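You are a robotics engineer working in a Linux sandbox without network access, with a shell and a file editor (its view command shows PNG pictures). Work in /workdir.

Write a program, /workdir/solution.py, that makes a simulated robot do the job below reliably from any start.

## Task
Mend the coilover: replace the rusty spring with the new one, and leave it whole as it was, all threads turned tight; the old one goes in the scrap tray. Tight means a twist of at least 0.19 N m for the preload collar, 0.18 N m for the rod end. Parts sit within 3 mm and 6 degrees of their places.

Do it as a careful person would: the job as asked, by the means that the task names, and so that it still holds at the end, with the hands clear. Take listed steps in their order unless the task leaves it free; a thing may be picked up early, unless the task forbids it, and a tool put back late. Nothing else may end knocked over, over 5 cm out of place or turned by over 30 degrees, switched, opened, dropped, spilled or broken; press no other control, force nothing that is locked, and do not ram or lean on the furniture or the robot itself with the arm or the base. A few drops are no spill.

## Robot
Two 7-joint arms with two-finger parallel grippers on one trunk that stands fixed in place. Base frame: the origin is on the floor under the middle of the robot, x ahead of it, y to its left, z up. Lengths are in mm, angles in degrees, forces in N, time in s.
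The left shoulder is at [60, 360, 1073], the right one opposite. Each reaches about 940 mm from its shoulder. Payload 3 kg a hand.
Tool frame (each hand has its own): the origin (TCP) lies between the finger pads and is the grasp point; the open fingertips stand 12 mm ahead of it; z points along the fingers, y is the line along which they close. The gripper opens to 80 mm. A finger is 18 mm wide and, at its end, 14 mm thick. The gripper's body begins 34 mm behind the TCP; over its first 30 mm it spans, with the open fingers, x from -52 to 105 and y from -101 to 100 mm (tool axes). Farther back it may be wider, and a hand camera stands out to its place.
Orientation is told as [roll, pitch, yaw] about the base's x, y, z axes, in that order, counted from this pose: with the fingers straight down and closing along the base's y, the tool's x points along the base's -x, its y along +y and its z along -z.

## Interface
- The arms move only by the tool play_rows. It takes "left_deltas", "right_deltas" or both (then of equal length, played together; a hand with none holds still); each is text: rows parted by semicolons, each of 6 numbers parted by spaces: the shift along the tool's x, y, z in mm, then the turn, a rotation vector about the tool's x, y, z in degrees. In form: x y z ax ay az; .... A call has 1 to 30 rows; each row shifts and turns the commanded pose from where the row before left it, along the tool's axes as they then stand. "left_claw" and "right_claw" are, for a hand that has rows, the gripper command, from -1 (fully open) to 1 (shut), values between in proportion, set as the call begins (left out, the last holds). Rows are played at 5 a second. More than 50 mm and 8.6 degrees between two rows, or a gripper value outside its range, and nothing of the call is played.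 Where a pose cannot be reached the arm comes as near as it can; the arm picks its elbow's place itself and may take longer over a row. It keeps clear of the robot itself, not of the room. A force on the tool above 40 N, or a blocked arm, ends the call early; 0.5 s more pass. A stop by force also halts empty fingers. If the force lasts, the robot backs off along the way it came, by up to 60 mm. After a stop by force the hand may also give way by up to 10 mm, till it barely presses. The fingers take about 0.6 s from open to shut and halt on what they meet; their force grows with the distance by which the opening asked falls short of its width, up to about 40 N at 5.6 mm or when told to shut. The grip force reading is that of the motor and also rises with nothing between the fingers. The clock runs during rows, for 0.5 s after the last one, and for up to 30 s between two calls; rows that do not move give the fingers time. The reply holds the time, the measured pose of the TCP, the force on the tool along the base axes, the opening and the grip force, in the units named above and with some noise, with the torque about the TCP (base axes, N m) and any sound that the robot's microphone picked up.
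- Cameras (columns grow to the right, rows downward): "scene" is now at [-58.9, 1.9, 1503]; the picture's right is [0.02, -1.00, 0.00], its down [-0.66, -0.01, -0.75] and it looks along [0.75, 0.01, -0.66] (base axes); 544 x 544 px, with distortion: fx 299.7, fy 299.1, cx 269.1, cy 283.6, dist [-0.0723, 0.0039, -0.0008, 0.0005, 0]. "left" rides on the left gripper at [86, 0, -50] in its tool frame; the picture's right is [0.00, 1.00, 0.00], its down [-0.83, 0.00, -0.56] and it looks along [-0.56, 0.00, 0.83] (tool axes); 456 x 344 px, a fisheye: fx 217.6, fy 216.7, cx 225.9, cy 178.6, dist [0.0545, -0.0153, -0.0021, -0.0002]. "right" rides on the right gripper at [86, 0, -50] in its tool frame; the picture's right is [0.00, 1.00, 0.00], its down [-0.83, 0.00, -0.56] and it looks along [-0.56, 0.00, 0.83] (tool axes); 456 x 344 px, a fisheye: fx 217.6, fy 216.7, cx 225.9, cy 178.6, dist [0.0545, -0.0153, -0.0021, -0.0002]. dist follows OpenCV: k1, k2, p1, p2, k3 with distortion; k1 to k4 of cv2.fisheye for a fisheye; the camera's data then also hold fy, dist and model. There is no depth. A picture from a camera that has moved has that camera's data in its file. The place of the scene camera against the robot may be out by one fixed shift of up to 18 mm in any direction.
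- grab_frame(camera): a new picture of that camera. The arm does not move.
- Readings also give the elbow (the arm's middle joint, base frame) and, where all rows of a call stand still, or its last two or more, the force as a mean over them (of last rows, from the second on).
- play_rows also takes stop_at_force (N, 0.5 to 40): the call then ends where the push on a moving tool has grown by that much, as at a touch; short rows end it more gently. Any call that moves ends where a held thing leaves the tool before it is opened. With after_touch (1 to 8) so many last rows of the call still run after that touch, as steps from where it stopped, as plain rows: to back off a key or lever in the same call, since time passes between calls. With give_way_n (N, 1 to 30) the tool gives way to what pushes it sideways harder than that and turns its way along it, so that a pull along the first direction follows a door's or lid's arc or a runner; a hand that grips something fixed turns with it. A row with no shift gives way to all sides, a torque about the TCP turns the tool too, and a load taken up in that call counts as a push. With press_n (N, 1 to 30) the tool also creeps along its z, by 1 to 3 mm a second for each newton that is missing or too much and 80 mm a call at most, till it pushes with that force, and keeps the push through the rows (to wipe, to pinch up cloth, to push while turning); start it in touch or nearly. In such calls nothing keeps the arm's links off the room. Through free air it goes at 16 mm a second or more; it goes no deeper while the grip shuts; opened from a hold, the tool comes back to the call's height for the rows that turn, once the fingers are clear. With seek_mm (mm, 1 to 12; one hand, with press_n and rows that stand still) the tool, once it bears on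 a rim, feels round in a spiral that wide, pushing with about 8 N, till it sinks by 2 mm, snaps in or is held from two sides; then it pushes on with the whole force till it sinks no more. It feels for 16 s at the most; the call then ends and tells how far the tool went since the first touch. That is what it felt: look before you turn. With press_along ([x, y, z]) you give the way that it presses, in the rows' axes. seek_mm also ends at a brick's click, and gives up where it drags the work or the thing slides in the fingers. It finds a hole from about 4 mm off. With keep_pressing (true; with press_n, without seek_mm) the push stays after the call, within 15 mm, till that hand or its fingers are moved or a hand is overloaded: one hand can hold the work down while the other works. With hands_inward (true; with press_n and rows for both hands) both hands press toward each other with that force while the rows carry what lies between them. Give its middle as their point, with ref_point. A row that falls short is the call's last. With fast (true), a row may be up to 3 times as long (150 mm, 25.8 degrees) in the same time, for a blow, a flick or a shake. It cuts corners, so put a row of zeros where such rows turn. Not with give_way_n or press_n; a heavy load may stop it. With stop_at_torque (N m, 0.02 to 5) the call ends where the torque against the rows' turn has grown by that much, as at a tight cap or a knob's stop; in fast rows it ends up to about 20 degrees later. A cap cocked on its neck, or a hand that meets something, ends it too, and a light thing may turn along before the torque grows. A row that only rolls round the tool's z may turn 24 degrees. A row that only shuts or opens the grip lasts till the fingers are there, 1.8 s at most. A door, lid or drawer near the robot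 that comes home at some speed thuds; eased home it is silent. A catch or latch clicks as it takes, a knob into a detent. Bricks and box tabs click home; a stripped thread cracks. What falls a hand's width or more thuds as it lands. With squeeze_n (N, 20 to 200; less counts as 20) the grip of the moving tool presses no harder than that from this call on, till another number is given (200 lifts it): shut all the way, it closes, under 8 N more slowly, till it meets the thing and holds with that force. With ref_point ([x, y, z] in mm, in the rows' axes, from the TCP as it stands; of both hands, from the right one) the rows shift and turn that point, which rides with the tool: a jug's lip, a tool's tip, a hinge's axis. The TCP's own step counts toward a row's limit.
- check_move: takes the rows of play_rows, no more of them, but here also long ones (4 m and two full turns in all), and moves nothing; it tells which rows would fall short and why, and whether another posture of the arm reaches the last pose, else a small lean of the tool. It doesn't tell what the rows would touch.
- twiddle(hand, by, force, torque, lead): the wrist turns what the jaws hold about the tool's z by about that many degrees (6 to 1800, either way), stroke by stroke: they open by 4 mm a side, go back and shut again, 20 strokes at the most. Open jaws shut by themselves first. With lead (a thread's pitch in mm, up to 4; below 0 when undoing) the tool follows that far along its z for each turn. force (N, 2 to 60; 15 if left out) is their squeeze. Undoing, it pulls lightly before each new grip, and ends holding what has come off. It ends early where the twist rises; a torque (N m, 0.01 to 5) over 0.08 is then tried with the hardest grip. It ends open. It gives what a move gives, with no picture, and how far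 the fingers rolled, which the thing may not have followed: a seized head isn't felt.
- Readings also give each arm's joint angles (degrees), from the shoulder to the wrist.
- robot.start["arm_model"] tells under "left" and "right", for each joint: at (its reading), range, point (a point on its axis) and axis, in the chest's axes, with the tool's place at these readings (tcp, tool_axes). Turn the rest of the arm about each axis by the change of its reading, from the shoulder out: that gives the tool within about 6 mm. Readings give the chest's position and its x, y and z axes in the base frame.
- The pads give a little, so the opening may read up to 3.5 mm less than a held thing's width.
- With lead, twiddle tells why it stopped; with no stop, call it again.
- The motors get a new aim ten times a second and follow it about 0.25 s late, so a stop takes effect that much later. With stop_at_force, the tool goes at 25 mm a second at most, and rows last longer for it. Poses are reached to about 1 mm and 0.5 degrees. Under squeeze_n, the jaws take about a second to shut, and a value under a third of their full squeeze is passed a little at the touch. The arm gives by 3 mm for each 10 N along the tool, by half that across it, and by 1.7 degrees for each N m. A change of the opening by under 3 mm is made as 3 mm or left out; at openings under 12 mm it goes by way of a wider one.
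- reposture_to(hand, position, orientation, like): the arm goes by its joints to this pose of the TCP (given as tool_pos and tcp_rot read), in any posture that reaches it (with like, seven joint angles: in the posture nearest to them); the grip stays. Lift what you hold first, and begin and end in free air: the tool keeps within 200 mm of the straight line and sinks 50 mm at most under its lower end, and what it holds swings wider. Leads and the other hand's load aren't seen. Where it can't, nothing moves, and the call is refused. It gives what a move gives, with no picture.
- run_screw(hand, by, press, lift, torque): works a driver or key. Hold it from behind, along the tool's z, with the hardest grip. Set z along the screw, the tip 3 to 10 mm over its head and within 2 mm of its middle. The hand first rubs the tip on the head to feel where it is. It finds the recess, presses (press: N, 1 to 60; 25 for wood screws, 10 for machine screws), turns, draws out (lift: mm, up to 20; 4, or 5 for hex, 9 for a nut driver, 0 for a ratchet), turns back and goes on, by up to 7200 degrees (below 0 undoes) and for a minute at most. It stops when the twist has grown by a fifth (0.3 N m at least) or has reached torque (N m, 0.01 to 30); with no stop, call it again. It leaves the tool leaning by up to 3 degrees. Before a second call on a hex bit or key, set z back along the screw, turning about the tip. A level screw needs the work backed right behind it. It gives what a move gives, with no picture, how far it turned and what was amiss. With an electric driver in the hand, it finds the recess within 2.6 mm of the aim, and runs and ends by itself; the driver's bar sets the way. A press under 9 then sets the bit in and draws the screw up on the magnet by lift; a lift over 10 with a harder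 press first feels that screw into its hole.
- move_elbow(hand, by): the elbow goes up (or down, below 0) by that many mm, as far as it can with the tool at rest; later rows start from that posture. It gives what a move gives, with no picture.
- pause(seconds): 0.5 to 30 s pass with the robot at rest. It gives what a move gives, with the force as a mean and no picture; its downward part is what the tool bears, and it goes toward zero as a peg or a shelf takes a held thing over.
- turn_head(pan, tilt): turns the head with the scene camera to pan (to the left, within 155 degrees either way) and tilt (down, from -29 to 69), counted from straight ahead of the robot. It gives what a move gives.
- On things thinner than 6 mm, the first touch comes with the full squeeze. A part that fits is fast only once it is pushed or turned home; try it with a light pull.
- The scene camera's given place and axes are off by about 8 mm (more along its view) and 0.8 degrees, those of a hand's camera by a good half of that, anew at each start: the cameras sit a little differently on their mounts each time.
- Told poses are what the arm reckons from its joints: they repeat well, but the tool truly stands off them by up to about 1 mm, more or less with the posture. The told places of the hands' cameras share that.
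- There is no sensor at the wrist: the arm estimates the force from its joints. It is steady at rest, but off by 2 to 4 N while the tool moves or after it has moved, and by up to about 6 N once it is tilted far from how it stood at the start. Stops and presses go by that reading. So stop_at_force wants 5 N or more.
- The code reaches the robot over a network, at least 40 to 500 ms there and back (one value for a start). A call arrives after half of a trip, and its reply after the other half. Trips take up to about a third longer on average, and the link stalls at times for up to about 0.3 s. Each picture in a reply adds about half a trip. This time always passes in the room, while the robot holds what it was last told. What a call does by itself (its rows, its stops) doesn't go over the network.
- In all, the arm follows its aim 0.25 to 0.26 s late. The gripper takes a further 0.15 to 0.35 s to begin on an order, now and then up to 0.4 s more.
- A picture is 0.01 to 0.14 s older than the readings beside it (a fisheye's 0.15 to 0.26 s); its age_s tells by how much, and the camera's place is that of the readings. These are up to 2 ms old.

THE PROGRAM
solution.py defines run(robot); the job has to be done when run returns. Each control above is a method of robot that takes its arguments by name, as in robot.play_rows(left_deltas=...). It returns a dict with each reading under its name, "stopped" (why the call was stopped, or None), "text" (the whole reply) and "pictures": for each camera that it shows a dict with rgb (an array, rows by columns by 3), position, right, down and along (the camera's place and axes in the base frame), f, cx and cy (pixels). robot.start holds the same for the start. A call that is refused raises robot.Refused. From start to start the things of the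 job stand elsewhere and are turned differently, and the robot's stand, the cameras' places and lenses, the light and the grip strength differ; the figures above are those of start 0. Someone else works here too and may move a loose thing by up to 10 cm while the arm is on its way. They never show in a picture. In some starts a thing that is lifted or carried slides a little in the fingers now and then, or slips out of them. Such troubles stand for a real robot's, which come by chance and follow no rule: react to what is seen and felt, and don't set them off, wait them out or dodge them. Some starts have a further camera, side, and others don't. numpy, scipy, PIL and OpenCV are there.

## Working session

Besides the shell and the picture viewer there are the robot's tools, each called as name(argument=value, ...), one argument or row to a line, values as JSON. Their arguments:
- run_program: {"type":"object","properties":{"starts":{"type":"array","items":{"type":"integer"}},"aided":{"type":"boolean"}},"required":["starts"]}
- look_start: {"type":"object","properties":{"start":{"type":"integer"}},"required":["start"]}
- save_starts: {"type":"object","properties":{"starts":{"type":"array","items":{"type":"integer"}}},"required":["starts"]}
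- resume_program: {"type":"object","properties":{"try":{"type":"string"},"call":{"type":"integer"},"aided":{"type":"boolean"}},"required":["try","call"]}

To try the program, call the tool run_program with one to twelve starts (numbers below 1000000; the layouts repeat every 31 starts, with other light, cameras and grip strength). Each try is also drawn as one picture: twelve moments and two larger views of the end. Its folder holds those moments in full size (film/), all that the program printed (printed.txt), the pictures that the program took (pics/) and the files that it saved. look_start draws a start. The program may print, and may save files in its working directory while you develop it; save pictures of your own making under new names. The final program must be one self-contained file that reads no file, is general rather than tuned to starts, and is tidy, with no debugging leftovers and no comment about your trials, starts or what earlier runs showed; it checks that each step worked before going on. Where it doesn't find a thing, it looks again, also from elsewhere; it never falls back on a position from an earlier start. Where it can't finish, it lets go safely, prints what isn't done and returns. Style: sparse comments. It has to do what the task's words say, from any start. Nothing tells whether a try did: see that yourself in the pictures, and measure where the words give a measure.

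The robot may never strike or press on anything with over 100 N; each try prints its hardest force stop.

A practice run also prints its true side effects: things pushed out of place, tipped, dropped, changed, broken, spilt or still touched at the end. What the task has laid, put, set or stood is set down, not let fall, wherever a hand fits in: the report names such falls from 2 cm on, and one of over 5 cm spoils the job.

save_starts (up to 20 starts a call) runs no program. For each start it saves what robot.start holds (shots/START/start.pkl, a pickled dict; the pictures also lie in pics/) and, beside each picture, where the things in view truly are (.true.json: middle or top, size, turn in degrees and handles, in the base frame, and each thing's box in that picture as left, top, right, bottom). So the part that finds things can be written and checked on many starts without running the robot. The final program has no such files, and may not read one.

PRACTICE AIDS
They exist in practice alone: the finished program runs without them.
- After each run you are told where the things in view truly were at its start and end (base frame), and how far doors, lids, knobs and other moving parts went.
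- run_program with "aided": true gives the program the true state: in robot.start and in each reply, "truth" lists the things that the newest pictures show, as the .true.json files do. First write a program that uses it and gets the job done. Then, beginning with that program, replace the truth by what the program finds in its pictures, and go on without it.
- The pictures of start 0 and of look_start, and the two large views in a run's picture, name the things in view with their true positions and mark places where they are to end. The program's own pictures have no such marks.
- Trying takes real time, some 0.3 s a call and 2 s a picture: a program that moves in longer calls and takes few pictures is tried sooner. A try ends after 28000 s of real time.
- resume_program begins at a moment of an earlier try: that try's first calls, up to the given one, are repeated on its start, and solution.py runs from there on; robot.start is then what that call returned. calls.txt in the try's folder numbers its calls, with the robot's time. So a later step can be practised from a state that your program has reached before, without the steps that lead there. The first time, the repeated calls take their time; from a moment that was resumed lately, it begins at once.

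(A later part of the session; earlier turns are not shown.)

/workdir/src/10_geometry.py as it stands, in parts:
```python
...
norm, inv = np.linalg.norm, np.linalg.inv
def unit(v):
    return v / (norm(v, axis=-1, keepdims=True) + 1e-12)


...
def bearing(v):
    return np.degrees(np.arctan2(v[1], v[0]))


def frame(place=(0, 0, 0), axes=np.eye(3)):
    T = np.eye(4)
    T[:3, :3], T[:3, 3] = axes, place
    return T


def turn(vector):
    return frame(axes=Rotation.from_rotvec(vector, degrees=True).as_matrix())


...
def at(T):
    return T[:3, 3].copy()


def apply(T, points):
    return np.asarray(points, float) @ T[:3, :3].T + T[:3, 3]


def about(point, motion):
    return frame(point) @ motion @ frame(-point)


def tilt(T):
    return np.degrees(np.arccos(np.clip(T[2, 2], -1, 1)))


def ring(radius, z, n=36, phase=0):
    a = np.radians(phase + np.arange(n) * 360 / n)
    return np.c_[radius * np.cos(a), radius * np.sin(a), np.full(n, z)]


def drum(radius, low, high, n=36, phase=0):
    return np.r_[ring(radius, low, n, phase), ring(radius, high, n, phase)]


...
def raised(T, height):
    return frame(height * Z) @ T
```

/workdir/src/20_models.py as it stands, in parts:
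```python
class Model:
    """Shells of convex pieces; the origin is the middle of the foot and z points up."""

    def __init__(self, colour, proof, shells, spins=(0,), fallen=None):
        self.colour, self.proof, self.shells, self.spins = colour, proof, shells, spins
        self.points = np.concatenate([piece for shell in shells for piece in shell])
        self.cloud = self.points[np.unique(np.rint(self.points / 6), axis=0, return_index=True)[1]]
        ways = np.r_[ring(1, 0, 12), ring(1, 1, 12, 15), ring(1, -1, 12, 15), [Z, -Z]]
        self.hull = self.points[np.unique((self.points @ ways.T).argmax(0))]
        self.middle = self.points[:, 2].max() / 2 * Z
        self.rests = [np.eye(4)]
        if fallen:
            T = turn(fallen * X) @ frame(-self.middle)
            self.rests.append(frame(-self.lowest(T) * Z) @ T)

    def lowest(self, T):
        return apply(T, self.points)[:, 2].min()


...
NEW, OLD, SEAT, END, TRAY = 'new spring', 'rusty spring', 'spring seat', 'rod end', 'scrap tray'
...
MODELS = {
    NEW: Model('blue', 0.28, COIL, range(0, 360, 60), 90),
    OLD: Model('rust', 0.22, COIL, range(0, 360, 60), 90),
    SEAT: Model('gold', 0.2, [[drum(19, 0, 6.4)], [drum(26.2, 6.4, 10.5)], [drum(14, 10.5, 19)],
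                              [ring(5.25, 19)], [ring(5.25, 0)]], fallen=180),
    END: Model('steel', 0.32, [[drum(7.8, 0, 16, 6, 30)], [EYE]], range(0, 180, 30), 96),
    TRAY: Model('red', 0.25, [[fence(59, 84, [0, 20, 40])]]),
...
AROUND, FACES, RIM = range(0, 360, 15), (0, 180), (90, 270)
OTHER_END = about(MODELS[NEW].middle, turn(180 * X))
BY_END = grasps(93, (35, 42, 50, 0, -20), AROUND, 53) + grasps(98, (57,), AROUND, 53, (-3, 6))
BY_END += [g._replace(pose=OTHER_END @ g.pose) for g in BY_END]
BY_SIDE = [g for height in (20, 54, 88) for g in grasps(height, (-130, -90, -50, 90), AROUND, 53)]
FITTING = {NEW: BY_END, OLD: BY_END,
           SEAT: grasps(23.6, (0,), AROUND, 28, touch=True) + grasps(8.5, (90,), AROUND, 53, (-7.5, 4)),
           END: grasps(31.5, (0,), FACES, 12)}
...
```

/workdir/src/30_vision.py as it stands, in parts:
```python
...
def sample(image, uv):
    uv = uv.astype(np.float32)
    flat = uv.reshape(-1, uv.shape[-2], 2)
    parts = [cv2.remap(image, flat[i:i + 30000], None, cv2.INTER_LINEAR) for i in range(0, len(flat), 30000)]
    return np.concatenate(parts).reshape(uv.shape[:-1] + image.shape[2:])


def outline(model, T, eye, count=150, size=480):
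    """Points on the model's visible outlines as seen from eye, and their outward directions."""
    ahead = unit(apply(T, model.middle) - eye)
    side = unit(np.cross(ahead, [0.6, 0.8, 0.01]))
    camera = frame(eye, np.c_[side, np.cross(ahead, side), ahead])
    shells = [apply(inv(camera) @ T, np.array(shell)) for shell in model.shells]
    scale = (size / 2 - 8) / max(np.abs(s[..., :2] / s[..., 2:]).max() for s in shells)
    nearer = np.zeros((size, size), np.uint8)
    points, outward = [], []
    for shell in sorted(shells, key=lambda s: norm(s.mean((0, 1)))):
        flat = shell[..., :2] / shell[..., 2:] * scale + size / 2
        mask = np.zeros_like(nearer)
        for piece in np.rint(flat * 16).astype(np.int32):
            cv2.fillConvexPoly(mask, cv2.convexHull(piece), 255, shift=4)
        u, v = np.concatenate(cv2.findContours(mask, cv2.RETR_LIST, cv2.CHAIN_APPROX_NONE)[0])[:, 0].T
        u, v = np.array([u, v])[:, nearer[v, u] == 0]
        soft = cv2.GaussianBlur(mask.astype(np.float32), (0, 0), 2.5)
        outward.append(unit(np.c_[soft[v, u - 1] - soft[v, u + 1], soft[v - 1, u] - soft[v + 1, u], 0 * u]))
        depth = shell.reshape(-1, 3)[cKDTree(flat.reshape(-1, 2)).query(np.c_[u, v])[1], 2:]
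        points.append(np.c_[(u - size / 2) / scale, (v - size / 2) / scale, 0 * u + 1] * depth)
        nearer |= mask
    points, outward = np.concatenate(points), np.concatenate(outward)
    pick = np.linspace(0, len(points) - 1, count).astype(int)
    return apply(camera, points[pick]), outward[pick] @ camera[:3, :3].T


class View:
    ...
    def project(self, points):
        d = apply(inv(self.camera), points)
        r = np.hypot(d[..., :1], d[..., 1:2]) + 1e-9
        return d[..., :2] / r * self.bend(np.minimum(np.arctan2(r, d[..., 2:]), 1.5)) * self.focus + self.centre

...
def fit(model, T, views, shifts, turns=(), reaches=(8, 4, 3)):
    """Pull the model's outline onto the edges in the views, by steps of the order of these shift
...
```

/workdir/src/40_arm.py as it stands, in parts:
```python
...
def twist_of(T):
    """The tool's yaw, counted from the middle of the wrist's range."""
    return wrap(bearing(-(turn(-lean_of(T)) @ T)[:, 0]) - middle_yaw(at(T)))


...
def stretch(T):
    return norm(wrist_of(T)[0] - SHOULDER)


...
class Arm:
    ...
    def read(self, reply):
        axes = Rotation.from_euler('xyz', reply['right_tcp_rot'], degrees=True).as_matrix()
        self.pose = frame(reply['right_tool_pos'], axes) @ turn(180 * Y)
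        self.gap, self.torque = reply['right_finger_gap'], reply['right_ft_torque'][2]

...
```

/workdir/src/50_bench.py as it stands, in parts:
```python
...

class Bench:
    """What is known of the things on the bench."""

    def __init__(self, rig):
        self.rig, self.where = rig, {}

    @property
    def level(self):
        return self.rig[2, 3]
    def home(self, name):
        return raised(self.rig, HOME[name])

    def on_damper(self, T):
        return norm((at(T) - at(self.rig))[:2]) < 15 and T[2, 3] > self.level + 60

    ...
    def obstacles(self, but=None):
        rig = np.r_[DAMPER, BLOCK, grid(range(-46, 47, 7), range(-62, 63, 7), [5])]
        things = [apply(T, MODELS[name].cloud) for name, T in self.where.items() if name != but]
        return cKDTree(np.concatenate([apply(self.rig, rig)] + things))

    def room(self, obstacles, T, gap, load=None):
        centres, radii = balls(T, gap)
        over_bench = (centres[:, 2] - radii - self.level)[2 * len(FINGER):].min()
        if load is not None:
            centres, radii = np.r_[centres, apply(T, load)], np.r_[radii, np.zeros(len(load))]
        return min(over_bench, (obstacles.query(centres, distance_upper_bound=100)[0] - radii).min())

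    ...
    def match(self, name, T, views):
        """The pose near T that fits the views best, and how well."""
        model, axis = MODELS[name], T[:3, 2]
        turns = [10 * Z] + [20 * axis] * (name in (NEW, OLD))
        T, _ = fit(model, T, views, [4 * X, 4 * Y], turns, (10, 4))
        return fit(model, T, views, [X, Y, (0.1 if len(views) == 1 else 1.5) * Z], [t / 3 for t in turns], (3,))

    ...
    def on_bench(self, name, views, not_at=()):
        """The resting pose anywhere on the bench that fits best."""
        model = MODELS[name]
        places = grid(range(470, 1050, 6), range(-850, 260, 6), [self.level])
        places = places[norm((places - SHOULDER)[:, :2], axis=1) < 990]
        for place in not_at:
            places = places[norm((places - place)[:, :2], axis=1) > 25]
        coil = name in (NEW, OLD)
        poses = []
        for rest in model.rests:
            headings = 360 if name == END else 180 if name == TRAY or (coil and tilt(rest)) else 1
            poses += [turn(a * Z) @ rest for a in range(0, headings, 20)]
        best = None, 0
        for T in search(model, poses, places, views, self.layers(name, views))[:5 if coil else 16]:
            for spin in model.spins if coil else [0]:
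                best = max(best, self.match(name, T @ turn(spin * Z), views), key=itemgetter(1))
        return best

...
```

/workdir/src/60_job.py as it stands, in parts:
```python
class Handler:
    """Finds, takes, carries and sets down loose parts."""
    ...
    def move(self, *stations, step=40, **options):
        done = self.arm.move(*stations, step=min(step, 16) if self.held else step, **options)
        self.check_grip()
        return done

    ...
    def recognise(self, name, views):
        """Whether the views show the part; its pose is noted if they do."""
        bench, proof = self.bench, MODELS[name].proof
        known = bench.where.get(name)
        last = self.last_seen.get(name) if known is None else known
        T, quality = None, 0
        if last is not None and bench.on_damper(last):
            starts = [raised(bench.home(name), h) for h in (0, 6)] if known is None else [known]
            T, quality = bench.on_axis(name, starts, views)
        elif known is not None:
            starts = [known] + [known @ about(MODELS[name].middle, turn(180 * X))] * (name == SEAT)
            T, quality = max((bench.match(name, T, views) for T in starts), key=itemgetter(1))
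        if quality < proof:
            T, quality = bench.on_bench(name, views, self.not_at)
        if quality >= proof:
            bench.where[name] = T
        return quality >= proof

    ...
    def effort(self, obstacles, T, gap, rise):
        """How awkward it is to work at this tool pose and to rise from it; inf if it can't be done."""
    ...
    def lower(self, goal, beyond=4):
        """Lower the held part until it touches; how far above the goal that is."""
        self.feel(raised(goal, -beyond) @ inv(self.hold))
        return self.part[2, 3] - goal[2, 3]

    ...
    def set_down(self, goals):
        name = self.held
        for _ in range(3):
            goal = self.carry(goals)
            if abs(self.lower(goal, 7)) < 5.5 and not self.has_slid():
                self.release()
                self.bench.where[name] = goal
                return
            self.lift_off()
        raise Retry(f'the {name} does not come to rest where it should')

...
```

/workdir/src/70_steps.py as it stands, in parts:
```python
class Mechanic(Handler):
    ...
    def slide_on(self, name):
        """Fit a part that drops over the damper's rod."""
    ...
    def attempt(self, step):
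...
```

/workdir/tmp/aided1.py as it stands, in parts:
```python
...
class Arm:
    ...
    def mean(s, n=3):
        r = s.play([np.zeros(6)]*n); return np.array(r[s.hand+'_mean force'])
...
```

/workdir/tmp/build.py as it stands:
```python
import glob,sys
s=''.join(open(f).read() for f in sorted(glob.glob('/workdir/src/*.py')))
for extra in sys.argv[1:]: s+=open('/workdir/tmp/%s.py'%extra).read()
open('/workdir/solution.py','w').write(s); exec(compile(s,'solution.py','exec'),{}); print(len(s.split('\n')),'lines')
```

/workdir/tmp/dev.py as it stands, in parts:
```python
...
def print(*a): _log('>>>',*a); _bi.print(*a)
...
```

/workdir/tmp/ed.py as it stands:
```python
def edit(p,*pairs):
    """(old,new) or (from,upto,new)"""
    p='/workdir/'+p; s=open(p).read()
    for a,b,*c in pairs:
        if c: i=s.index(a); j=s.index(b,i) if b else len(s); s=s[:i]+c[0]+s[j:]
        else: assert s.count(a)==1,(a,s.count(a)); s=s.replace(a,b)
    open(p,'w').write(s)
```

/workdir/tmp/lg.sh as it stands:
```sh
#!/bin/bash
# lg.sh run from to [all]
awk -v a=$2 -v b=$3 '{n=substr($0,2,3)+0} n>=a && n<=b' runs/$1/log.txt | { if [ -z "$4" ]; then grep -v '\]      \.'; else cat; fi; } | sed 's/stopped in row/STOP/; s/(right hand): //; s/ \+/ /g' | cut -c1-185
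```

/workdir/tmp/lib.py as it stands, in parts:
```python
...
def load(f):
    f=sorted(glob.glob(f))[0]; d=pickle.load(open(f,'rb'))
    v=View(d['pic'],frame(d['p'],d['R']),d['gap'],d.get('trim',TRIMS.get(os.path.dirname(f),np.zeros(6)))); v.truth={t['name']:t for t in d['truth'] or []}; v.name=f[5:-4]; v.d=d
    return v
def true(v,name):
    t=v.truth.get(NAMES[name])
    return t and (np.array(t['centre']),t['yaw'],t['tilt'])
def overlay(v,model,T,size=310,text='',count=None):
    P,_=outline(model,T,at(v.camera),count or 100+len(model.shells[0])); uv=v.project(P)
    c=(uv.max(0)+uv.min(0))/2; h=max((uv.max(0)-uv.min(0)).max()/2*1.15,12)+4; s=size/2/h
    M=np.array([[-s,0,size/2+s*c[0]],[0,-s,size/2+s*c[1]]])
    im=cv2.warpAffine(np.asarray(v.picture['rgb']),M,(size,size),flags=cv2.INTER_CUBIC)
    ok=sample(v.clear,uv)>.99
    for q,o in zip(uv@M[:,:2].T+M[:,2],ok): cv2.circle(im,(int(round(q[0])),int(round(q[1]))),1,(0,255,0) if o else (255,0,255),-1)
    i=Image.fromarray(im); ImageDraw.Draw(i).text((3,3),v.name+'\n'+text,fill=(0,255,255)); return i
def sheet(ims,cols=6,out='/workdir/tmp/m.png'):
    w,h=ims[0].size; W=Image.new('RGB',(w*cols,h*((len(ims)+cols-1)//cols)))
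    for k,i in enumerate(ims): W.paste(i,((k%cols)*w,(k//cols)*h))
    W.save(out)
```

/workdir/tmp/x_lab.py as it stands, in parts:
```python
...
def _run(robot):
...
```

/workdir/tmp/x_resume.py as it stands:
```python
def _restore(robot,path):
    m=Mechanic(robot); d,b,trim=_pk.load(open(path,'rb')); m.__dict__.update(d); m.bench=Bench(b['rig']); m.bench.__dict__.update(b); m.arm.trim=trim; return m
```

```bash
cd /workdir; tmp/lg.sh 020_start2 0 84 | grep -v 'look\|has_slid F' | cut -c1-170; ls runs/020_start2/*_run.pkl; head -3 runs/020_start2/calls.txt; cat >> tmp/lib.py <<'E'
def crop(v,c,mm=34,size=300):
    w=unit(c-at(v.camera)); r=unit(np.cross(w,Z)); dn=np.cross(w,r)
    u,vv=np.meshgrid(np.linspace(-mm,mm,size),np.linspace(-mm,mm,size))
    m=v.project(c+u[...,None]*r+vv[...,None]*dn).astype(np.float32)
    i=Image.fromarray(cv2.remap(v.rgb,m[...,0],m[...,1],cv2.INTER_CUBIC)); ImageDraw.Draw(i).text((3,3),v.name,fill=(0,255,255)); return i
E
cat > tmp/t1.py <<'E'
exec(open('/workdir/tmp/lib.py').read())
ims=[]
for f in sorted(glob.glob('runs/020_start2/*_run.pkl')):
    v=load(f); t=true(v,SEAT)
    if t: ims.append(crop(v,t[0]))
sheet(ims[-8:],4)
E
python3 tmp/t1.py
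```

```text
[ 0 0] free_spot [630. 20. 739.]
[ 0 0] =====STEP <lambda>
[ 3 269] close_on spring seat grasp [ 0. 0. 23.6] lean 0 twist -47
[ 11 278] gauge q 0.47 [ 0.1 0.7 23. ] turn [-0. 0.2 -0. ] [630.1 20.1 748.9] yaw 1 tilt 0 ERR [-0.9 0.1 -0.1] (yaw -83 tilt 0)
[ 21 297] =====STEP <lambda>
[ 27 306] on_bench spring seat q 0.40 [ 712. -321.7 750. ] yaw 1 tilt 0 ERR [0. 2.3 1. ] (yaw 148 tilt 180)
[ 28 306] R {'name': 'top spring seat', 'centre': [712.0, -324.0, 749.0], 'size': [53.0, 53.0, 19.0], 'yaw': 148.0, 'tilt': 180, 'foot_top_z': [740.0, 759.0]}
[ 46 329] =====STEP <lambda>
[ 48 331] close_on spring seat grasp [ 0. 0. 23.6] lean 0 twist -46
[ 52 335] >>> Held up: the spring seat has moved.
[ 54 338] free_spot [630. 20. 739.]
[ 56 340] close_on spring seat grasp [ 2. -0. 5.] lean 0 twist -46
[ 65 350] gauge q 0.31 [ 2. 0.2 -6. ] turn [-0. 2. -0.] [ 710.7 -322.8 749. ] yaw 2 tilt 178 ERR [-1.3 0.2 -1. ] (yaw 148 tilt 180)
[ 69 359] gauge q 0.35 [ 1.7 0.3 -5.4] turn [0. 1.1 0. ] [ 806.6 -129.2 966.9] yaw 15 tilt 179 ERR [-1.4 -0.2 -1.1] (yaw 160 tilt 178)
[ 70 362] lower 7.3
[ 74 366] gauge q 0.33 [ 1.7 0.3 -5.6] turn [-0. 1.4 0. ] [ 807.5 -129.6 966.6] yaw 15 tilt 178 ERR [-1.5 -0.6 -1.4] (yaw 160 tilt 178)
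[ 75 369] lower 7.3
[ 79 372] gauge q 0.36 [ 1.8 0.4 -5.6] turn [0. 1.5 0. ] [ 807. -128.4 966.4] yaw 15 tilt 178 ERR [-1. 0.6 -0.6] (yaw 160 tilt 178)
[ 80 375] lower 7.2
[ 81 377] >>> Held up: the spring seat does not come to rest where it should.
[ 82 377] gauge q 0.35 [ 1.6 0.3 -5.5] turn [-0. 1.4 -0. ] [ 807.9 -130.1 966.5] yaw 15 tilt 179 ERR [-1.1 -0.1 -1.5] (yaw 161 tilt 178)
[ 83 378] free_spot [630. 20. 739.]
runs/020_start2/004__run.pkl
runs/020_start2/008__run.pkl
runs/020_start2/009__run.pkl
runs/020_start2/010__run.pkl
runs/020_start2/011__run.pkl
runs/020_start2/012__run.pkl
runs/020_start2/013__run.pkl
1 2.6 s play_rows
2 2.8 s check_move
3 6.2 s play_rows
```

View /workdir/tmp/m.png

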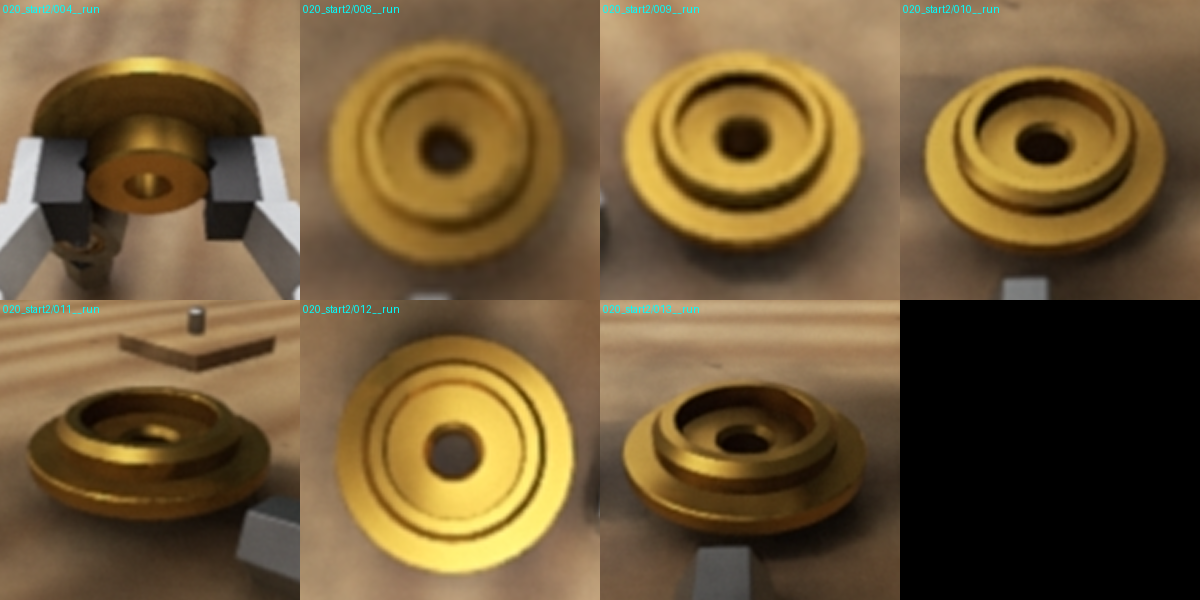

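```bash
cd /workdir && python3 - <<'E'
exec(open('tmp/ed.py').read())
edit('src/20_models.py',
('''    """Shells of convex pieces; the origin is the middle of the foot and z points up."""

    def __init__(self, colour, proof, shells, spins=(0,), fallen=None):
        self.colour, self.proof, self.shells, self.spins = colour, proof, shells, spins
''','''    """Shells of convex pieces, with the rims that show from below and from above.
    The origin is the middle of the foot and z points up."""

    def __init__(self, colour, proof, shells, spins=(0,), fallen=None, rims=((), ())):
        self.colour, self.proof, self.shells, self.spins, self.rims = colour, proof, shells, spins, rims
'''),
("    SEAT: Model('gold'","    END: Model",'''    SEAT: Model('gold', 0.2, [[np.r_[ring(17.4, 0), drum(19.5, 2.5, 6.4)]], [drum(26.2, 6.4, 10.5)], [drum(14, 10.5, 19)]],
                fallen=180, rims=([ring(5.8, 6.4), ring(15.2, 0)], [ring(5.25, 19)])),
'''))
edit('src/30_vision.py',
("    shells = [apply(inv(camera) @ T, np.array(shell)) for shell in model.shells]\n",
"""    local = apply(inv(T), eye)
    shells = [[rim] for rim in model.rims[int(local[2] > 0)]]
    shells += sorted(model.shells, key=lambda shell: norm(np.mean(shell, (0, 1)) - local))
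    shells = [apply(inv(camera) @ T, shell) for shell in shells]
"""),
("    for shell in sorted(shells, key=lambda s: norm(s.mean((0, 1)))):","    for shell in shells:"))
edit('src/60_job.py',("            if abs(self.lower(goal, 7)) < 5.5 and","            if -6 < self.lower(goal, 7) < (10 if self.bench.on_damper(goal) else 6) and"))
E
cat > tmp/t1.py <<'E'
exec(open('/workdir/tmp/lib.py').read())
b=Bench(frame([808,-130,739.5])); M=MODELS[SEAT]
fs=sorted(glob.glob('runs/020_start2/0[01]*.pkl'))+sorted(glob.glob('runs/019_start4/0[34]*.pkl'))
for f in fs:
    v=load(f); t=true(v,SEAT)
    if not t or t[0][2]>752 or t[0][2]<745 or norm(t[0]-at(v.camera))>420 or 'close_on' in f: continue
    o=[b.match(SEAT,frame([t[0][0]+2,t[0][1]-2,739.5])@r,[v]) for r in M.rests]
    print(f[5:-4],t[2],'d %.0f'%norm(t[0]-at(v.camera)),*['%.2f %s'%(q,np.round(apply(T,M.middle)-t[0],1)[:2]) for T,q in o],'' if (o[1][1]>o[0][1])==(t[2]>90) else 'WRONG')
E
python3 tmp/t1.py
```

```text
020_start2/001_confirm 0 d 138 0.38 [-1.   0.5] 0.17 [-0.4  0.8] 
020_start2/002_confirm 0 d 112 0.52 [-1.2  0.3] 0.25 [-2.6 -0.7] 
020_start2/005_locate 180 d 339 0.45 [1.2 1.9] 0.34 [-0.4  1.6] WRONG
020_start2/006_locate 180 d 337 0.48 [-0.3  3.5] 0.39 [-0.7  1.9] WRONG
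020_start2/007__truth 180 d 337 0.48 [-0.4  3.4] 0.39 [-0.8  1.8] WRONG
020_start2/008__run 180 d 267 0.51 [0.5 1.1] 0.38 [-0.6  1.1] WRONG
020_start2/009__run 180 d 200 0.37 [0.3 3.6] 0.33 [-0.9  1.4] WRONG
020_start2/010__run 180 d 134 0.28 [2.2 1.3] 0.34 [-1.3  1.1] 
020_start2/011__run 180 d 116 0.36 [ 1.3 -2.5] 0.44 [-0.6  0.5] 
020_start2/012__run 180 d 142 0.27 [-1.2  0.6] 0.39 [-1.3  0.8] 
020_start2/013__run 180 d 107 0.29 [1.4 0.5] 0.39 [-0.8  1.1] 
020_start2/014_confirm 180 d 139 0.29 [2.3 1.4] 0.27 [-1.   1.4] WRONG
020_start2/015_confirm 180 d 112 0.34 [1.1 0.7] 0.37 [-0.6  0.7] 
020_start2/016_confirm 180 d 132 0.20 [1.1 0.6] 0.34 [-1.   1.1] 
020_start2/017_confirm 180 d 107 0.31 [1.8 0.7] 0.38 [-0.3  1.2] 
019_start4/030_has_slid 0 d 362 0.00 [ 2. -2.] 0.00 [ 2. -2.] 
019_start4/031_confirm 0 d 369 0.00 [ 2. -2.] 0.00 [ 2. -2.] 
019_start4/032_confirm 0 d 264 0.00 [ 2. -2.] 0.00 [ 2. -2.] 
019_start4/033_confirm 0 d 250 0.00 [ 2. -2.] 0.00 [ 2. -2.] 
019_start4/035_has_slid 0 d 324 0.00 [ 2. -2.] 0.00 [ 2. -2.] 
019_start4/036_has_slid 0 d 228 0.00 [ 2. -2.] 0.00 [ 2. -2.] 
019_start4/037_confirm 0 d 239 0.00 [ 2. -2.] 0.00 [ 2. -2.] 
019_start4/038_confirm 0 d 136 0.49 [-0.6  0.9] 0.16 [-2.6  1. ] 
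019_start4/039_confirm 0 d 113 0.55 [-0.9  1. ] 0.26 [-2.6  1.3] 
019_start4/041_locate 0 d 395 0.37 [0.9 0.3] 0.35 [0.9 0.1] 
019_start4/042_locate 0 d 373 0.40 [0.5 1.3] 0.31 [0.8 1.5] 
019_start4/043_confirm 0 d 128 0.49 [-0.5  0.2] 0.22 [-2.   0.9] 
019_start4/044_confirm 0 d 106 0.57 [-0.8  0.2] 0.22 [-3.1 -0.2] 
```

```bash
cd /workdir && cat > tmp/t1.py <<'E'
exec(open('/workdir/tmp/lib.py').read())
b=Bench(frame([808,-130,739.5])); M=MODELS[SEAT]
fs=sorted(glob.glob('runs/020_start2/0[01]*.pkl'))+sorted(glob.glob('runs/019_start*/0[34]*.pkl'))+sorted(glob.glob('runs/00[79]*/*pre_seat2.pkl'))+sorted(glob.glob('runs/00[79]*/*left_seat.pkl'))
for f in fs:
    v=load(f); t=true(v,SEAT)
    if not t or t[0][2]>752 or t[0][2]<745 or norm(t[0]-at(v.camera))>420 or 'close_on' in f: continue
    T,q=b.match(SEAT,frame([t[0][0]+2,t[0][1]-2,739.5]),[v])
    if q<.1: continue
    L=np.log(sample(v.smooth,v.project(apply(T,np.r_[ring(8.5,19),ring(11,19)]))).mean(1))
    print(f[5:-4],t[2],'d %.0f'%norm(t[0]-at(v.camera)),'q %.2f std %.3f'%(q,L.std()))
E
python3 tmp/t1.py
```

```text
020_start2/001_confirm 0 d 138 q 0.38 std 0.025
020_start2/002_confirm 0 d 112 q 0.52 std 0.152
020_start2/005_locate 180 d 339 q 0.45 std 0.312
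020_start2/006_locate 180 d 337 q 0.48 std 0.383
020_start2/007__truth 180 d 337 q 0.48 std 0.385
020_start2/008__run 180 d 267 q 0.51 std 0.204
020_start2/009__run 180 d 200 q 0.37 std 0.570
020_start2/010__run 180 d 134 q 0.28 std 0.634
020_start2/011__run 180 d 116 q 0.36 std 0.377
020_start2/012__run 180 d 142 q 0.27 std 0.138
020_start2/013__run 180 d 107 q 0.29 std 0.396
020_start2/014_confirm 180 d 139 q 0.29 std 0.653
020_start2/015_confirm 180 d 112 q 0.34 std 0.548
020_start2/016_confirm 180 d 132 q 0.20 std 0.675
020_start2/017_confirm 180 d 107 q 0.31 std 0.430
019_start1/034_confirm 0 d 193 q 0.51 std nan
019_start1/040_confirm 0 d 143 q 0.35 std 0.071
019_start1/041_confirm 0 d 116 q 0.41 std 0.284
019_start4/038_confirm 0 d 136 q 0.49 std 0.074
019_start4/039_confirm 0 d 113 q 0.55 std 0.228
019_start4/041_locate 0 d 395 q 0.37 std 0.034
019_start4/042_locate 0 d 373 q 0.40 std 0.013
019_start4/043_confirm 0 d 128 q 0.49 std 0.075
019_start4/044_confirm 0 d 106 q 0.57 std 0.211
007_start0/37_pre_seat2 0 d 147 q 0.43 std 0.087
007_start15/37_pre_seat2 0 d 147 q 0.44 std 0.060
009_start1/37_pre_seat2 0 d 149 q 0.41 std 0.093
009_start10/37_pre_seat2 0 d 144 q 0.44 std 0.098
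009_start11/37_pre_seat2 0 d 146 q 0.42 std 0.075
009_start13/37_pre_seat2 0 d 146 q 0.36 std 0.098
009_start2/37_pre_seat2 0 d 146 q 0.37 std 0.070
009_start4/37_pre_seat2 0 d 142 q 0.35 std 0.099
009_start6/37_pre_seat2 0 d 138 q 0.39 std 0.107
007_start0/20_left_seat 0 d 147 q 0.44 std 0.091
007_start15/20_left_seat 0 d 148 q 0.43 std 0.070
009_start1/20_left_seat 0 d 149 q 0.39 std 0.091
009_start10/20_left_seat 0 d 142 q 0.40 std 0.098
009_start11/20_left_seat 0 d 145 q 0.40 std 0.081
009_start13/20_left_seat 0 d 148 q 0.37 std 0.100
009_start2/20_left_seat 0 d 147 q 0.37 std 0.075
009_start4/20_left_seat 0 d 144 q 0.34 std 0.099
009_start6/20_left_seat 0 d 139 q 0.43 std 0.105/workdir/tmp/t1.py:9: RuntimeWarning: divide by zero encountered in log
  L=np.log(sample(v.smooth,v.project(apply(T,np.r_[ring(8.5,19),ring(11,19)]))).mean(1))
numpy/_core/_methods.py:190: RuntimeWarning: invalid value encountered in subtract
  x = asanyarray(arr - arrmean)
```

```bash
cd /workdir && python3 - <<'E'
s=open('tmp/t1.py').read()
s=s[:s.index("    L=np.log")]+'''    uv=v.project(apply(T,np.array([ring(r,19) for r in (7.5,9,10.5,12)])))
    c=sample(v.clear,uv)
    if c.mean()<.3: continue
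    L=np.log(sample(v.smooth,uv).mean(2)+1)
    R.append((t[2],norm(t[0]-at(v.camera)),L.std(),L[c>.9].std(),L.std(0).mean()))
R=np.array(R)
for inv_ in (0,180):
  for lo,hi in ((0,120),(120,190),(190,500)):
    k=R[(R[:,0]==inv_)&(R[:,1]>lo)&(R[:,1]<=hi)][:,2:]; print(inv_,lo,len(k),k.min(0),k.max(0))
'''
open('tmp/t1.py','w').write(s.replace("for f in fs:","R=[]\nfor f in fs:"))
E
python3 tmp/t1.py
```

```text
0 0 4 [0.16 0.16 0.02] [0.29 0.29 0.05]
0 120 22 [0.03 0.03 0.01] [0.11 0.11 0.02]
0 190 2 [0.03 0.03 0.03] [0.06 0.06 0.03]
180 0 4 [0.38 0.38 0.13] [0.53 0.53 0.17]
180 120 4 [0.14 0.14 0.03] [0.65 0.65 0.26]
180 190 5 [0.23 0.23 0.15] [0.56 0.56 0.26]
```

```bash
cd /workdir && python3 - <<'E'
exec(open('tmp/ed.py').read())
edit('src/50_bench.py',("class Bench:",'''def way_up(T, views):
    """The spring seat near T: upright if the views show the plain top of its boss, else upside down."""
    model = MODELS[SEAT]
    T, _ = fit(model, T @ model.flip if tilt(T) > 90 else T, views, [4 * X, 4 * Y], reaches=(10, 4))
    top = apply(T, [ring(radius, 19) for radius in (7.5, 9, 10.5, 12)])
    streaks = max(np.log(sample(view.smooth, view.project(top)).mean(2) + 1).std(0).mean() for view in views)
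    return T @ model.flip if streaks > 0.085 else T


class Bench:'''),
("        model, axis = MODELS[name], T[:3, 2]\n","        model, axis = MODELS[name], T[:3, 2]\n        if name == SEAT:\n            T = way_up(T, views)\n"),
("        for rest in model.rests:","        for rest in model.rests[:1 if name == SEAT else None]:"))
edit('src/20_models.py',("        self.rests = [np.eye(4)]\n","        self.flip = about(self.middle, turn(180 * X))\n        self.rests = [np.eye(4)]\n"),
("OTHER_END = about(MODELS[NEW].middle, turn(180 * X))\n",""),("OTHER_END @","MODELS[NEW].flip @"))
edit('src/60_job.py',("            starts = [known] + [known @","        if quality < proof","            T, quality = bench.match(name, known, views)\n"))
E
cat > tmp/x_lab.py <<'E'

def _run(robot):
    m=_restore(robot,'/workdir/runs/016_start2/state_180.pk'); arm=m.arm
    m.bench.where.pop(SEAT); m.last_seen[SEAT]=frame([700,-330,740]); arm.move(raised(arm.pose,100))
    m.attempt(lambda:m.slide_on(SEAT)) and m.attempt(m.start_end)
E
python3 tmp/build.py dev x_resume x_lab; sed -n 222,226p runs/020_start2/calls.txt | cut -c1-100
```

```text
1351 lines
222 324.0 s grab_frame
223 324.2 s check_move
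224 328.7 s play_rows
225 328.9 s grab_frame
226 329.1 s check_move
```

resume_program(
  try="020_start2",
  call=224,
  aided=true,
)

```text
start 2: the program ran to its end; ended at 515 s after 124 calls; force stops 0; side effects: none; picture: runs/021_start2/film.png
truly, at the start (base frame, mm): damper middle [808.0, -130.0, 850.0], turned -90.0 degrees; spring guide middle [808.0, -130.0, 822.0], turned -89.0 degrees; bump stop middle [808.0, -130.0, 893.0], turned -90.0 degrees; spring middle [652.0, -166.0, 793.0], turned -59.0 degrees; top spring seat middle [808.0, -130.0, 929.0], turned -90.0 degrees; preload collar middle [808.0, -130.0, 810.0], turned -90.0 degrees; rod end middle [808.0, -130.0, 960.0], turned -90.0 degrees; rusty spring middle [808.0, -130.0, 872.0], turned -90.0 degrees; scrap top [822.0, 85.0, 744.0], turned -90.0 degrees
truly, at the end (base frame, mm): damper middle [808.0, -130.0, 850.0], turned -90.0 degrees; spring guide middle [808.0, -129.0, 822.0], turned -89.0 degrees; bump stop middle [808.0, -130.0, 894.0], turned -89.0 degrees; spring middle [809.0, -129.0, 872.0], turned -53.0 degrees; top spring seat middle [807.0, -129.0, 926.0], turned 171.0 degrees; preload collar middle [808.0, -130.0, 810.0], turned -90.0 degrees; rod end middle [655.0, -320.0, 751.0], turned -179.0 degrees; rusty spring middle [813.0, 67.0, 797.0], turned -102.0 degrees; scrap top [822.0, 85.0, 744.0], turned -90.0 degrees; peg board middle [793.0, -420.0, 749.0], turned -90.0 degrees
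Held up: the spring seat cannot be brought to its place as it is held.
Held up: the rod end has moved.
Held up: no grip on the rod end is within reach.
Held up: the rod end has moved.
Held up: the rod end is not where it was.
Held up: the rod end is not where it was.
Held up: the rod end has moved.
Held up: no grip on the rod end is within reach.
Held up: the rod end is not where it was.
```

```bash
cd /workdir && tmp/lg.sh 021_start2 17 90 | grep -v 'look\|has_slid F\|free_spot' | cut -c1-200 | uniq -s 12 | head -70; tmp/lg.sh 021_start2 26 38 all | grep '\] \.' | cut -c1-130
```

```text
[ 19 352] gauge q 0.39 [ 2.6 0.4 -6.3] turn [-0. 0. 0.] [ 711.2 -322.3 749.1] yaw -9 tilt 180 ERR [-0.8 0.7 -0.9] (yaw 148 tilt 180)
[ 23 361] gauge q 0.36 [ 2.4 0.7 -6.4] turn [-0. 0.3 -0. ] [ 807.4 -129. 966.5] yaw 15 tilt 180 ERR [-0.6 1. -0.5] (yaw 172 tilt 180)
[ 24 364] lower 7.5
[ 25 364] gauge q 0.35 [ 2.4 0.7 -6.7] turn [0. 0.9 0. ] [ 807.5 -128.7 934.7] yaw 15 tilt 179 ERR [-0.5 0.3 -0.3] (yaw 172 tilt 180)
[ 29 374] close_on spring seat grasp [-1. 3.9 1. ] lean 90 twist -150
[ 30 374] on_axis spring seat q 0.33 [ 806.9 -129.9 926.8] yaw 13 tilt 180 ERR [-1.1 0.1 0.8] (yaw 171 tilt 180)
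[ 33 379] on_axis spring seat q 0.26 [ 806.9 -130.2 926.6] yaw 14 tilt 180 ERR [-1.1 -0.2 0.6] (yaw 171 tilt 180)
[ 37 383] gauge q 0.28 [ 0.1 -0.5 2.9] turn [-0. 1.3 0. ] [ 806.3 -130.4 926.3] yaw 14 tilt 179 ERR [-0.7 -0.4 0.3] (yaw 171 tilt 180)
[ 38 386] >>> Held up: the spring seat cannot be brought to its place as it is held.
[ 39 386] gauge q 0.29 [ 0.2 -0.7 2.9] turn [-0. 0.3 0. ] [ 806.2 -131. 966.8] yaw 14 tilt 179 ERR [-0.8 -1. -0.2] (yaw 171 tilt 180)
[ 43 390] gauge q 0.30 [ 0.3 -0.6 3.1] turn [-0. 0.4 0. ] [ 807. -128.8 966.4] yaw 15 tilt 179 ERR [-1. -0.8 0.4] (yaw 172 tilt 179)
[ 44 393] lower -0.3
[ 45 393] gauge q 0.29 [ 0.3 -0.5 3.2] turn [ 0. 0.8 -0. ] [ 806.8 -129.2 926.6] yaw 15 tilt 179 ERR [-0.2 -0.2 -0.4] (yaw 171 tilt 179)
[ 47 396] =====STEP start_end
[ 50 404] close_on rod end grasp [ 0. 0. 31.5] lean 0 twist -46
[ 51 404] match rod end q 0.08 [ 682.1 -318.1 760.4] yaw 0 tilt 0 ERR [27.1 1.9 9.4] (yaw -179 tilt 78)
[ 51 404] on_bench rod end q 0.45 [ 937.9 -814.9 760.4] yaw 120 tilt 0 ERR [ 282.9 -494.9 9.4] (yaw -179 tilt 78)
[ 51 404] >>> Held up: the rod end has moved.
[ 53 407] >>> Held up: no grip on the rod end is within reach.
[ 61 417] on_bench rod end q 0.59 [ 653.5 -315.3 746.3] yaw -121 tilt 96 ERR [-1.5 4.7 -4.7] (yaw -179 tilt 78)
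[ 64 424] close_on rod end grasp [ 0. 7. 30.3] lean 0 twist -78
[ 65 424] match rod end q 0.15 [ 655.7 -312.4 746.3] yaw -112 tilt 96 ERR [ 0.7 7.6 -4.7] (yaw -179 tilt 78)
[ 65 424] on_bench rod end q 0.45 [ 638.6 -827. 746.3] yaw -162 tilt 96 ERR [ -16.4 -507. -4.7] (yaw -179 tilt 78)
[ 65 424] >>> Held up: the rod end has moved.
[ 70 433] close_on rod end grasp [ 0. 7. 30.3] lean 0 twist -76
[ 71 433] match rod end q 0.07 [ 640.1 -828.7 746.3] yaw -157 tilt 96 ERR [ -14.9 -508.7 -4.7] (yaw -179 tilt 78)
[ 71 433] on_bench rod end q 0.12 [ 491.3 -742.7 746.3] yaw -76 tilt 96 ERR [-163.7 -422.7 -4.7] (yaw -179 tilt 78)
[ 71 433] >>> Held up: the rod end is not where it was.
[ 79 443] on_bench rod end q 0.64 [ 651.4 -303.5 746.7] yaw -6 tilt 96 ERR [-3.6 16.5 -4.3] (yaw -179 tilt 78)
[ 82 451] close_on rod end grasp [ 0. 7. 30.3] lean 0 twist 36
[ 83 451] match rod end q 0.24 [ 648. -304.8 746.7] yaw -16 tilt 96 ERR [-7. 15.2 -4.3] (yaw -179 tilt 78)
[ 83 451] on_bench rod end q 0.27 [ 502.9 -343.2 760.4] yaw 140 tilt 0 ERR [-152.1 -23.2 9.4] (yaw -179 tilt 78)
[ 83 451] >>> Held up: the rod end is not where it was.
[ 26 366] . [810.1, -128.4, 937.5] [-0.1, 0.0, 20.9] F [0.7, 0.6, 0.0] Tz -0.05 gap 79.9 q [ 9 56 15 53 -13 73 1]
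[ 27 367] . [810.2, -128.9, 977.3] [-0.1, 0.0, 20.9] F [1.3, -0.4, -0.4] Tz -0.05 gap 79.9 q [ 10 55 15 49 -13 78 0]
[ 29 374] . [807.0, -133.1, 975.0] [-128.3, 89.7, 141.7] F [-0.6, -1.8, 0.9] Tz -0.31 gap 79.9 q [-21 64 39 68 60 72 59]
[ 31 376] . [806.9, -134.0, 975.1] [131.9, 89.7, 41.9] F [-1.4, -0.5, 0.4] Tz -0.37 gap 79.9 q [-21 64 39 68 60 72 59]
[ 32 379] . [806.8, -134.1, 937.9] [-38.9, 89.6, -128.9] F [-0.5, 0.3, 0.9] Tz 0.02 gap 79.9 q [-20 68 38 66 60 72 58]
[ 34 380] . [807.7, -134.6, 937.3] [135.8, 89.7, 45.8] F [-1.0, -1.1, 1.2] Tz -0.02 gap 79.9 q [-20 68 38 65 60 72 57]
[ 35 381] . [807.0, -133.3, 935.7] [-36.2, 89.6, -126.1] F [-1.0, -1.6, 1.0] Tz -0.11 gap 79.9 q [-19 68 38 65 60 72 58]
[ 36 383] . [806.8, -133.4, 935.7] [-28.1, 89.7, -118.1] F [0.2, -2.0, 3.4] Tz -0.16 gap 51.2 q [-20 68 38 66 60 72 57]
[ 38 386] . [806.9, -134.2, 976.1] [-32.8, 89.7, -122.8] F [-1.5, -1.0, -0.7] Tz -0.32 gap 51.1 q [-21 64 38 68 60 72 59]
```

```bash
cd /workdir && python3 - <<'E'
exec(open('tmp/ed.py').read())
edit('src/20_models.py',("fallen=None, rims","falls=(), rims"),("        if fallen:\n            T = turn(fallen * X)","        for fall in falls:\n            T = turn(fall)"),
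("range(0, 360, 60), 90),\n    OLD","range(0, 360, 60), [90 * X]),\n    OLD"),("range(0, 360, 60), 90)","range(0, 360, 60), [90 * X])"),("fallen=180, ",""),("range(0, 180, 30), 96)","range(0, 180, 30), [96 * X, 78 * Y])"))
edit('src/50_bench.py',("model.rests[:1 if name == SEAT else None]","model.rests"))
E
cat > tmp/t1.py <<'E'
exec(open('/workdir/tmp/lib.py').read())
d,bb,trim=pickle.load(open('runs/016_start2/state_180.pk','rb')); b=Bench(bb['rig']); b.__dict__.update(bb)
M=MODELS[END]; ims=[]
for f in sorted(glob.glob('runs/021_start2/*.pkl'))[12:21]+sorted(glob.glob('runs/009_start11/1[45]_*.pkl'))+glob.glob('runs/009_start11/42_*.pkl'):
    v=load(f); t=true(v,END)
    T,q=b.on_bench(END,[v])
    print(f[5:-4],t,'d %.0f'%norm(t[0]-at(v.camera)),T is not None and ('%.2f'%q,apply(T,M.middle)-t[0],round(tilt(T)),round(bearing(T[:,2]))))
    if T is not None: ims.append(overlay(v,M,T,250))
sheet(ims,6)
hold=inv(FITTING[SEAT][-1].pose); obs=b.obstacles(SEAT)
for a in AROUND:
    T=b.home(SEAT)@turn(a*Z)@inv(hold); e=Handler.effort(type('H',(),dict(bench=b)),obs,T,80,38)
    if e<99: print(a,round(twist_of(T)),T[:3,2],'%.1f %.0f %.0f'%(e,stretch(T),b.room(obs,T,80)))
E
python3 tmp/t1.py
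```

```text
021_start2/013_has_slid (array([ 655., -320.,  751.]), -179.0, 78) d 343 ('0.47', array([169.57, 555.37,  -4.75]), 96, 154)
021_start2/014_confirm (array([ 655., -320.,  751.]), -179.0, 78) d 129 ('0.47', array([ 0.33,  0.61, -0.89]), 78, -179)
021_start2/015_locate (array([ 655., -320.,  751.]), -179.0, 78) d 465 ('0.30', array([ 133.07, -117.13,   -4.74]), 96, 161)
021_start2/016_locate (array([ 655., -320.,  751.]), -179.0, 78) d 584 ('0.59', array([-1.53,  4.7 , -4.75]), 96, 149)
021_start2/017_confirm (array([ 655., -320.,  751.]), -179.0, 78) d 139 ('0.45', array([ -16.37, -506.99,   -4.74]), 96, 108)
021_start2/018_confirm (array([ 655., -320.,  751.]), -179.0, 78) d 426 ('0.24', array([-159.32, -428.23,   -0.9 ]), 78, 1)
021_start2/019_locate (array([ 655., -320.,  751.]), -179.0, 78) d 527 ('0.32', array([-157.86, -412.82,    9.44]), 0, 0)
021_start2/020_locate (array([ 655., -320.,  751.]), -179.0, 78) d 690 ('0.62', array([ 0.8 ,  9.29, -4.75]), 96, 130)
021_start2/021_confirm (array([ 655., -320.,  751.]), -179.0, 78) d 124 ('0.54', array([-0.32,  1.69, -0.89]), 78, -180)
009_start11/14_left_end (array([ 842., -393.,  747.]), -148.0, 96) d 209 ('0.48', array([ 0.53,  0.03, -0.75]), 96, 122)
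009_start11/15_pre_seat (array([ 842., -393.,  747.]), -148.0, 96) d 407 ('0.60', array([ 0.23, -1.32, -0.75]), 96, 122)
009_start11/42_pre_end2 (array([ 842., -393.,  747.]), -148.0, 96) d 208 ('0.47', array([ 0.56,  0.27, -0.75]), 96, 122)
0 -75 [ 0.97 -0.26  0.  ] 4.3 574 9
15 -60 [ 1. -0.  0.] 4.1 568 9
30 -45 [0.97 0.26 0.  ] 3.9 574 9
45 -30 [0.87 0.5  0.  ] 3.9 570 10
60 -15 [0.71 0.71 0.  ] 4.0 570 10
75 0 [0.5  0.87 0.  ] 4.2 589 10
90 15 [0.26 0.97 0.  ] 4.3 626 10
105 30 [0. 1. 0.] 4.5 675 10
315 -120 [ 0.5  -0.87  0.  ] 4.9 690 8
330 -105 [ 0.71 -0.71  0.  ] 4.7 639 8
345 -90 [ 0.87 -0.5   0.  ] 4.5 598 8
```

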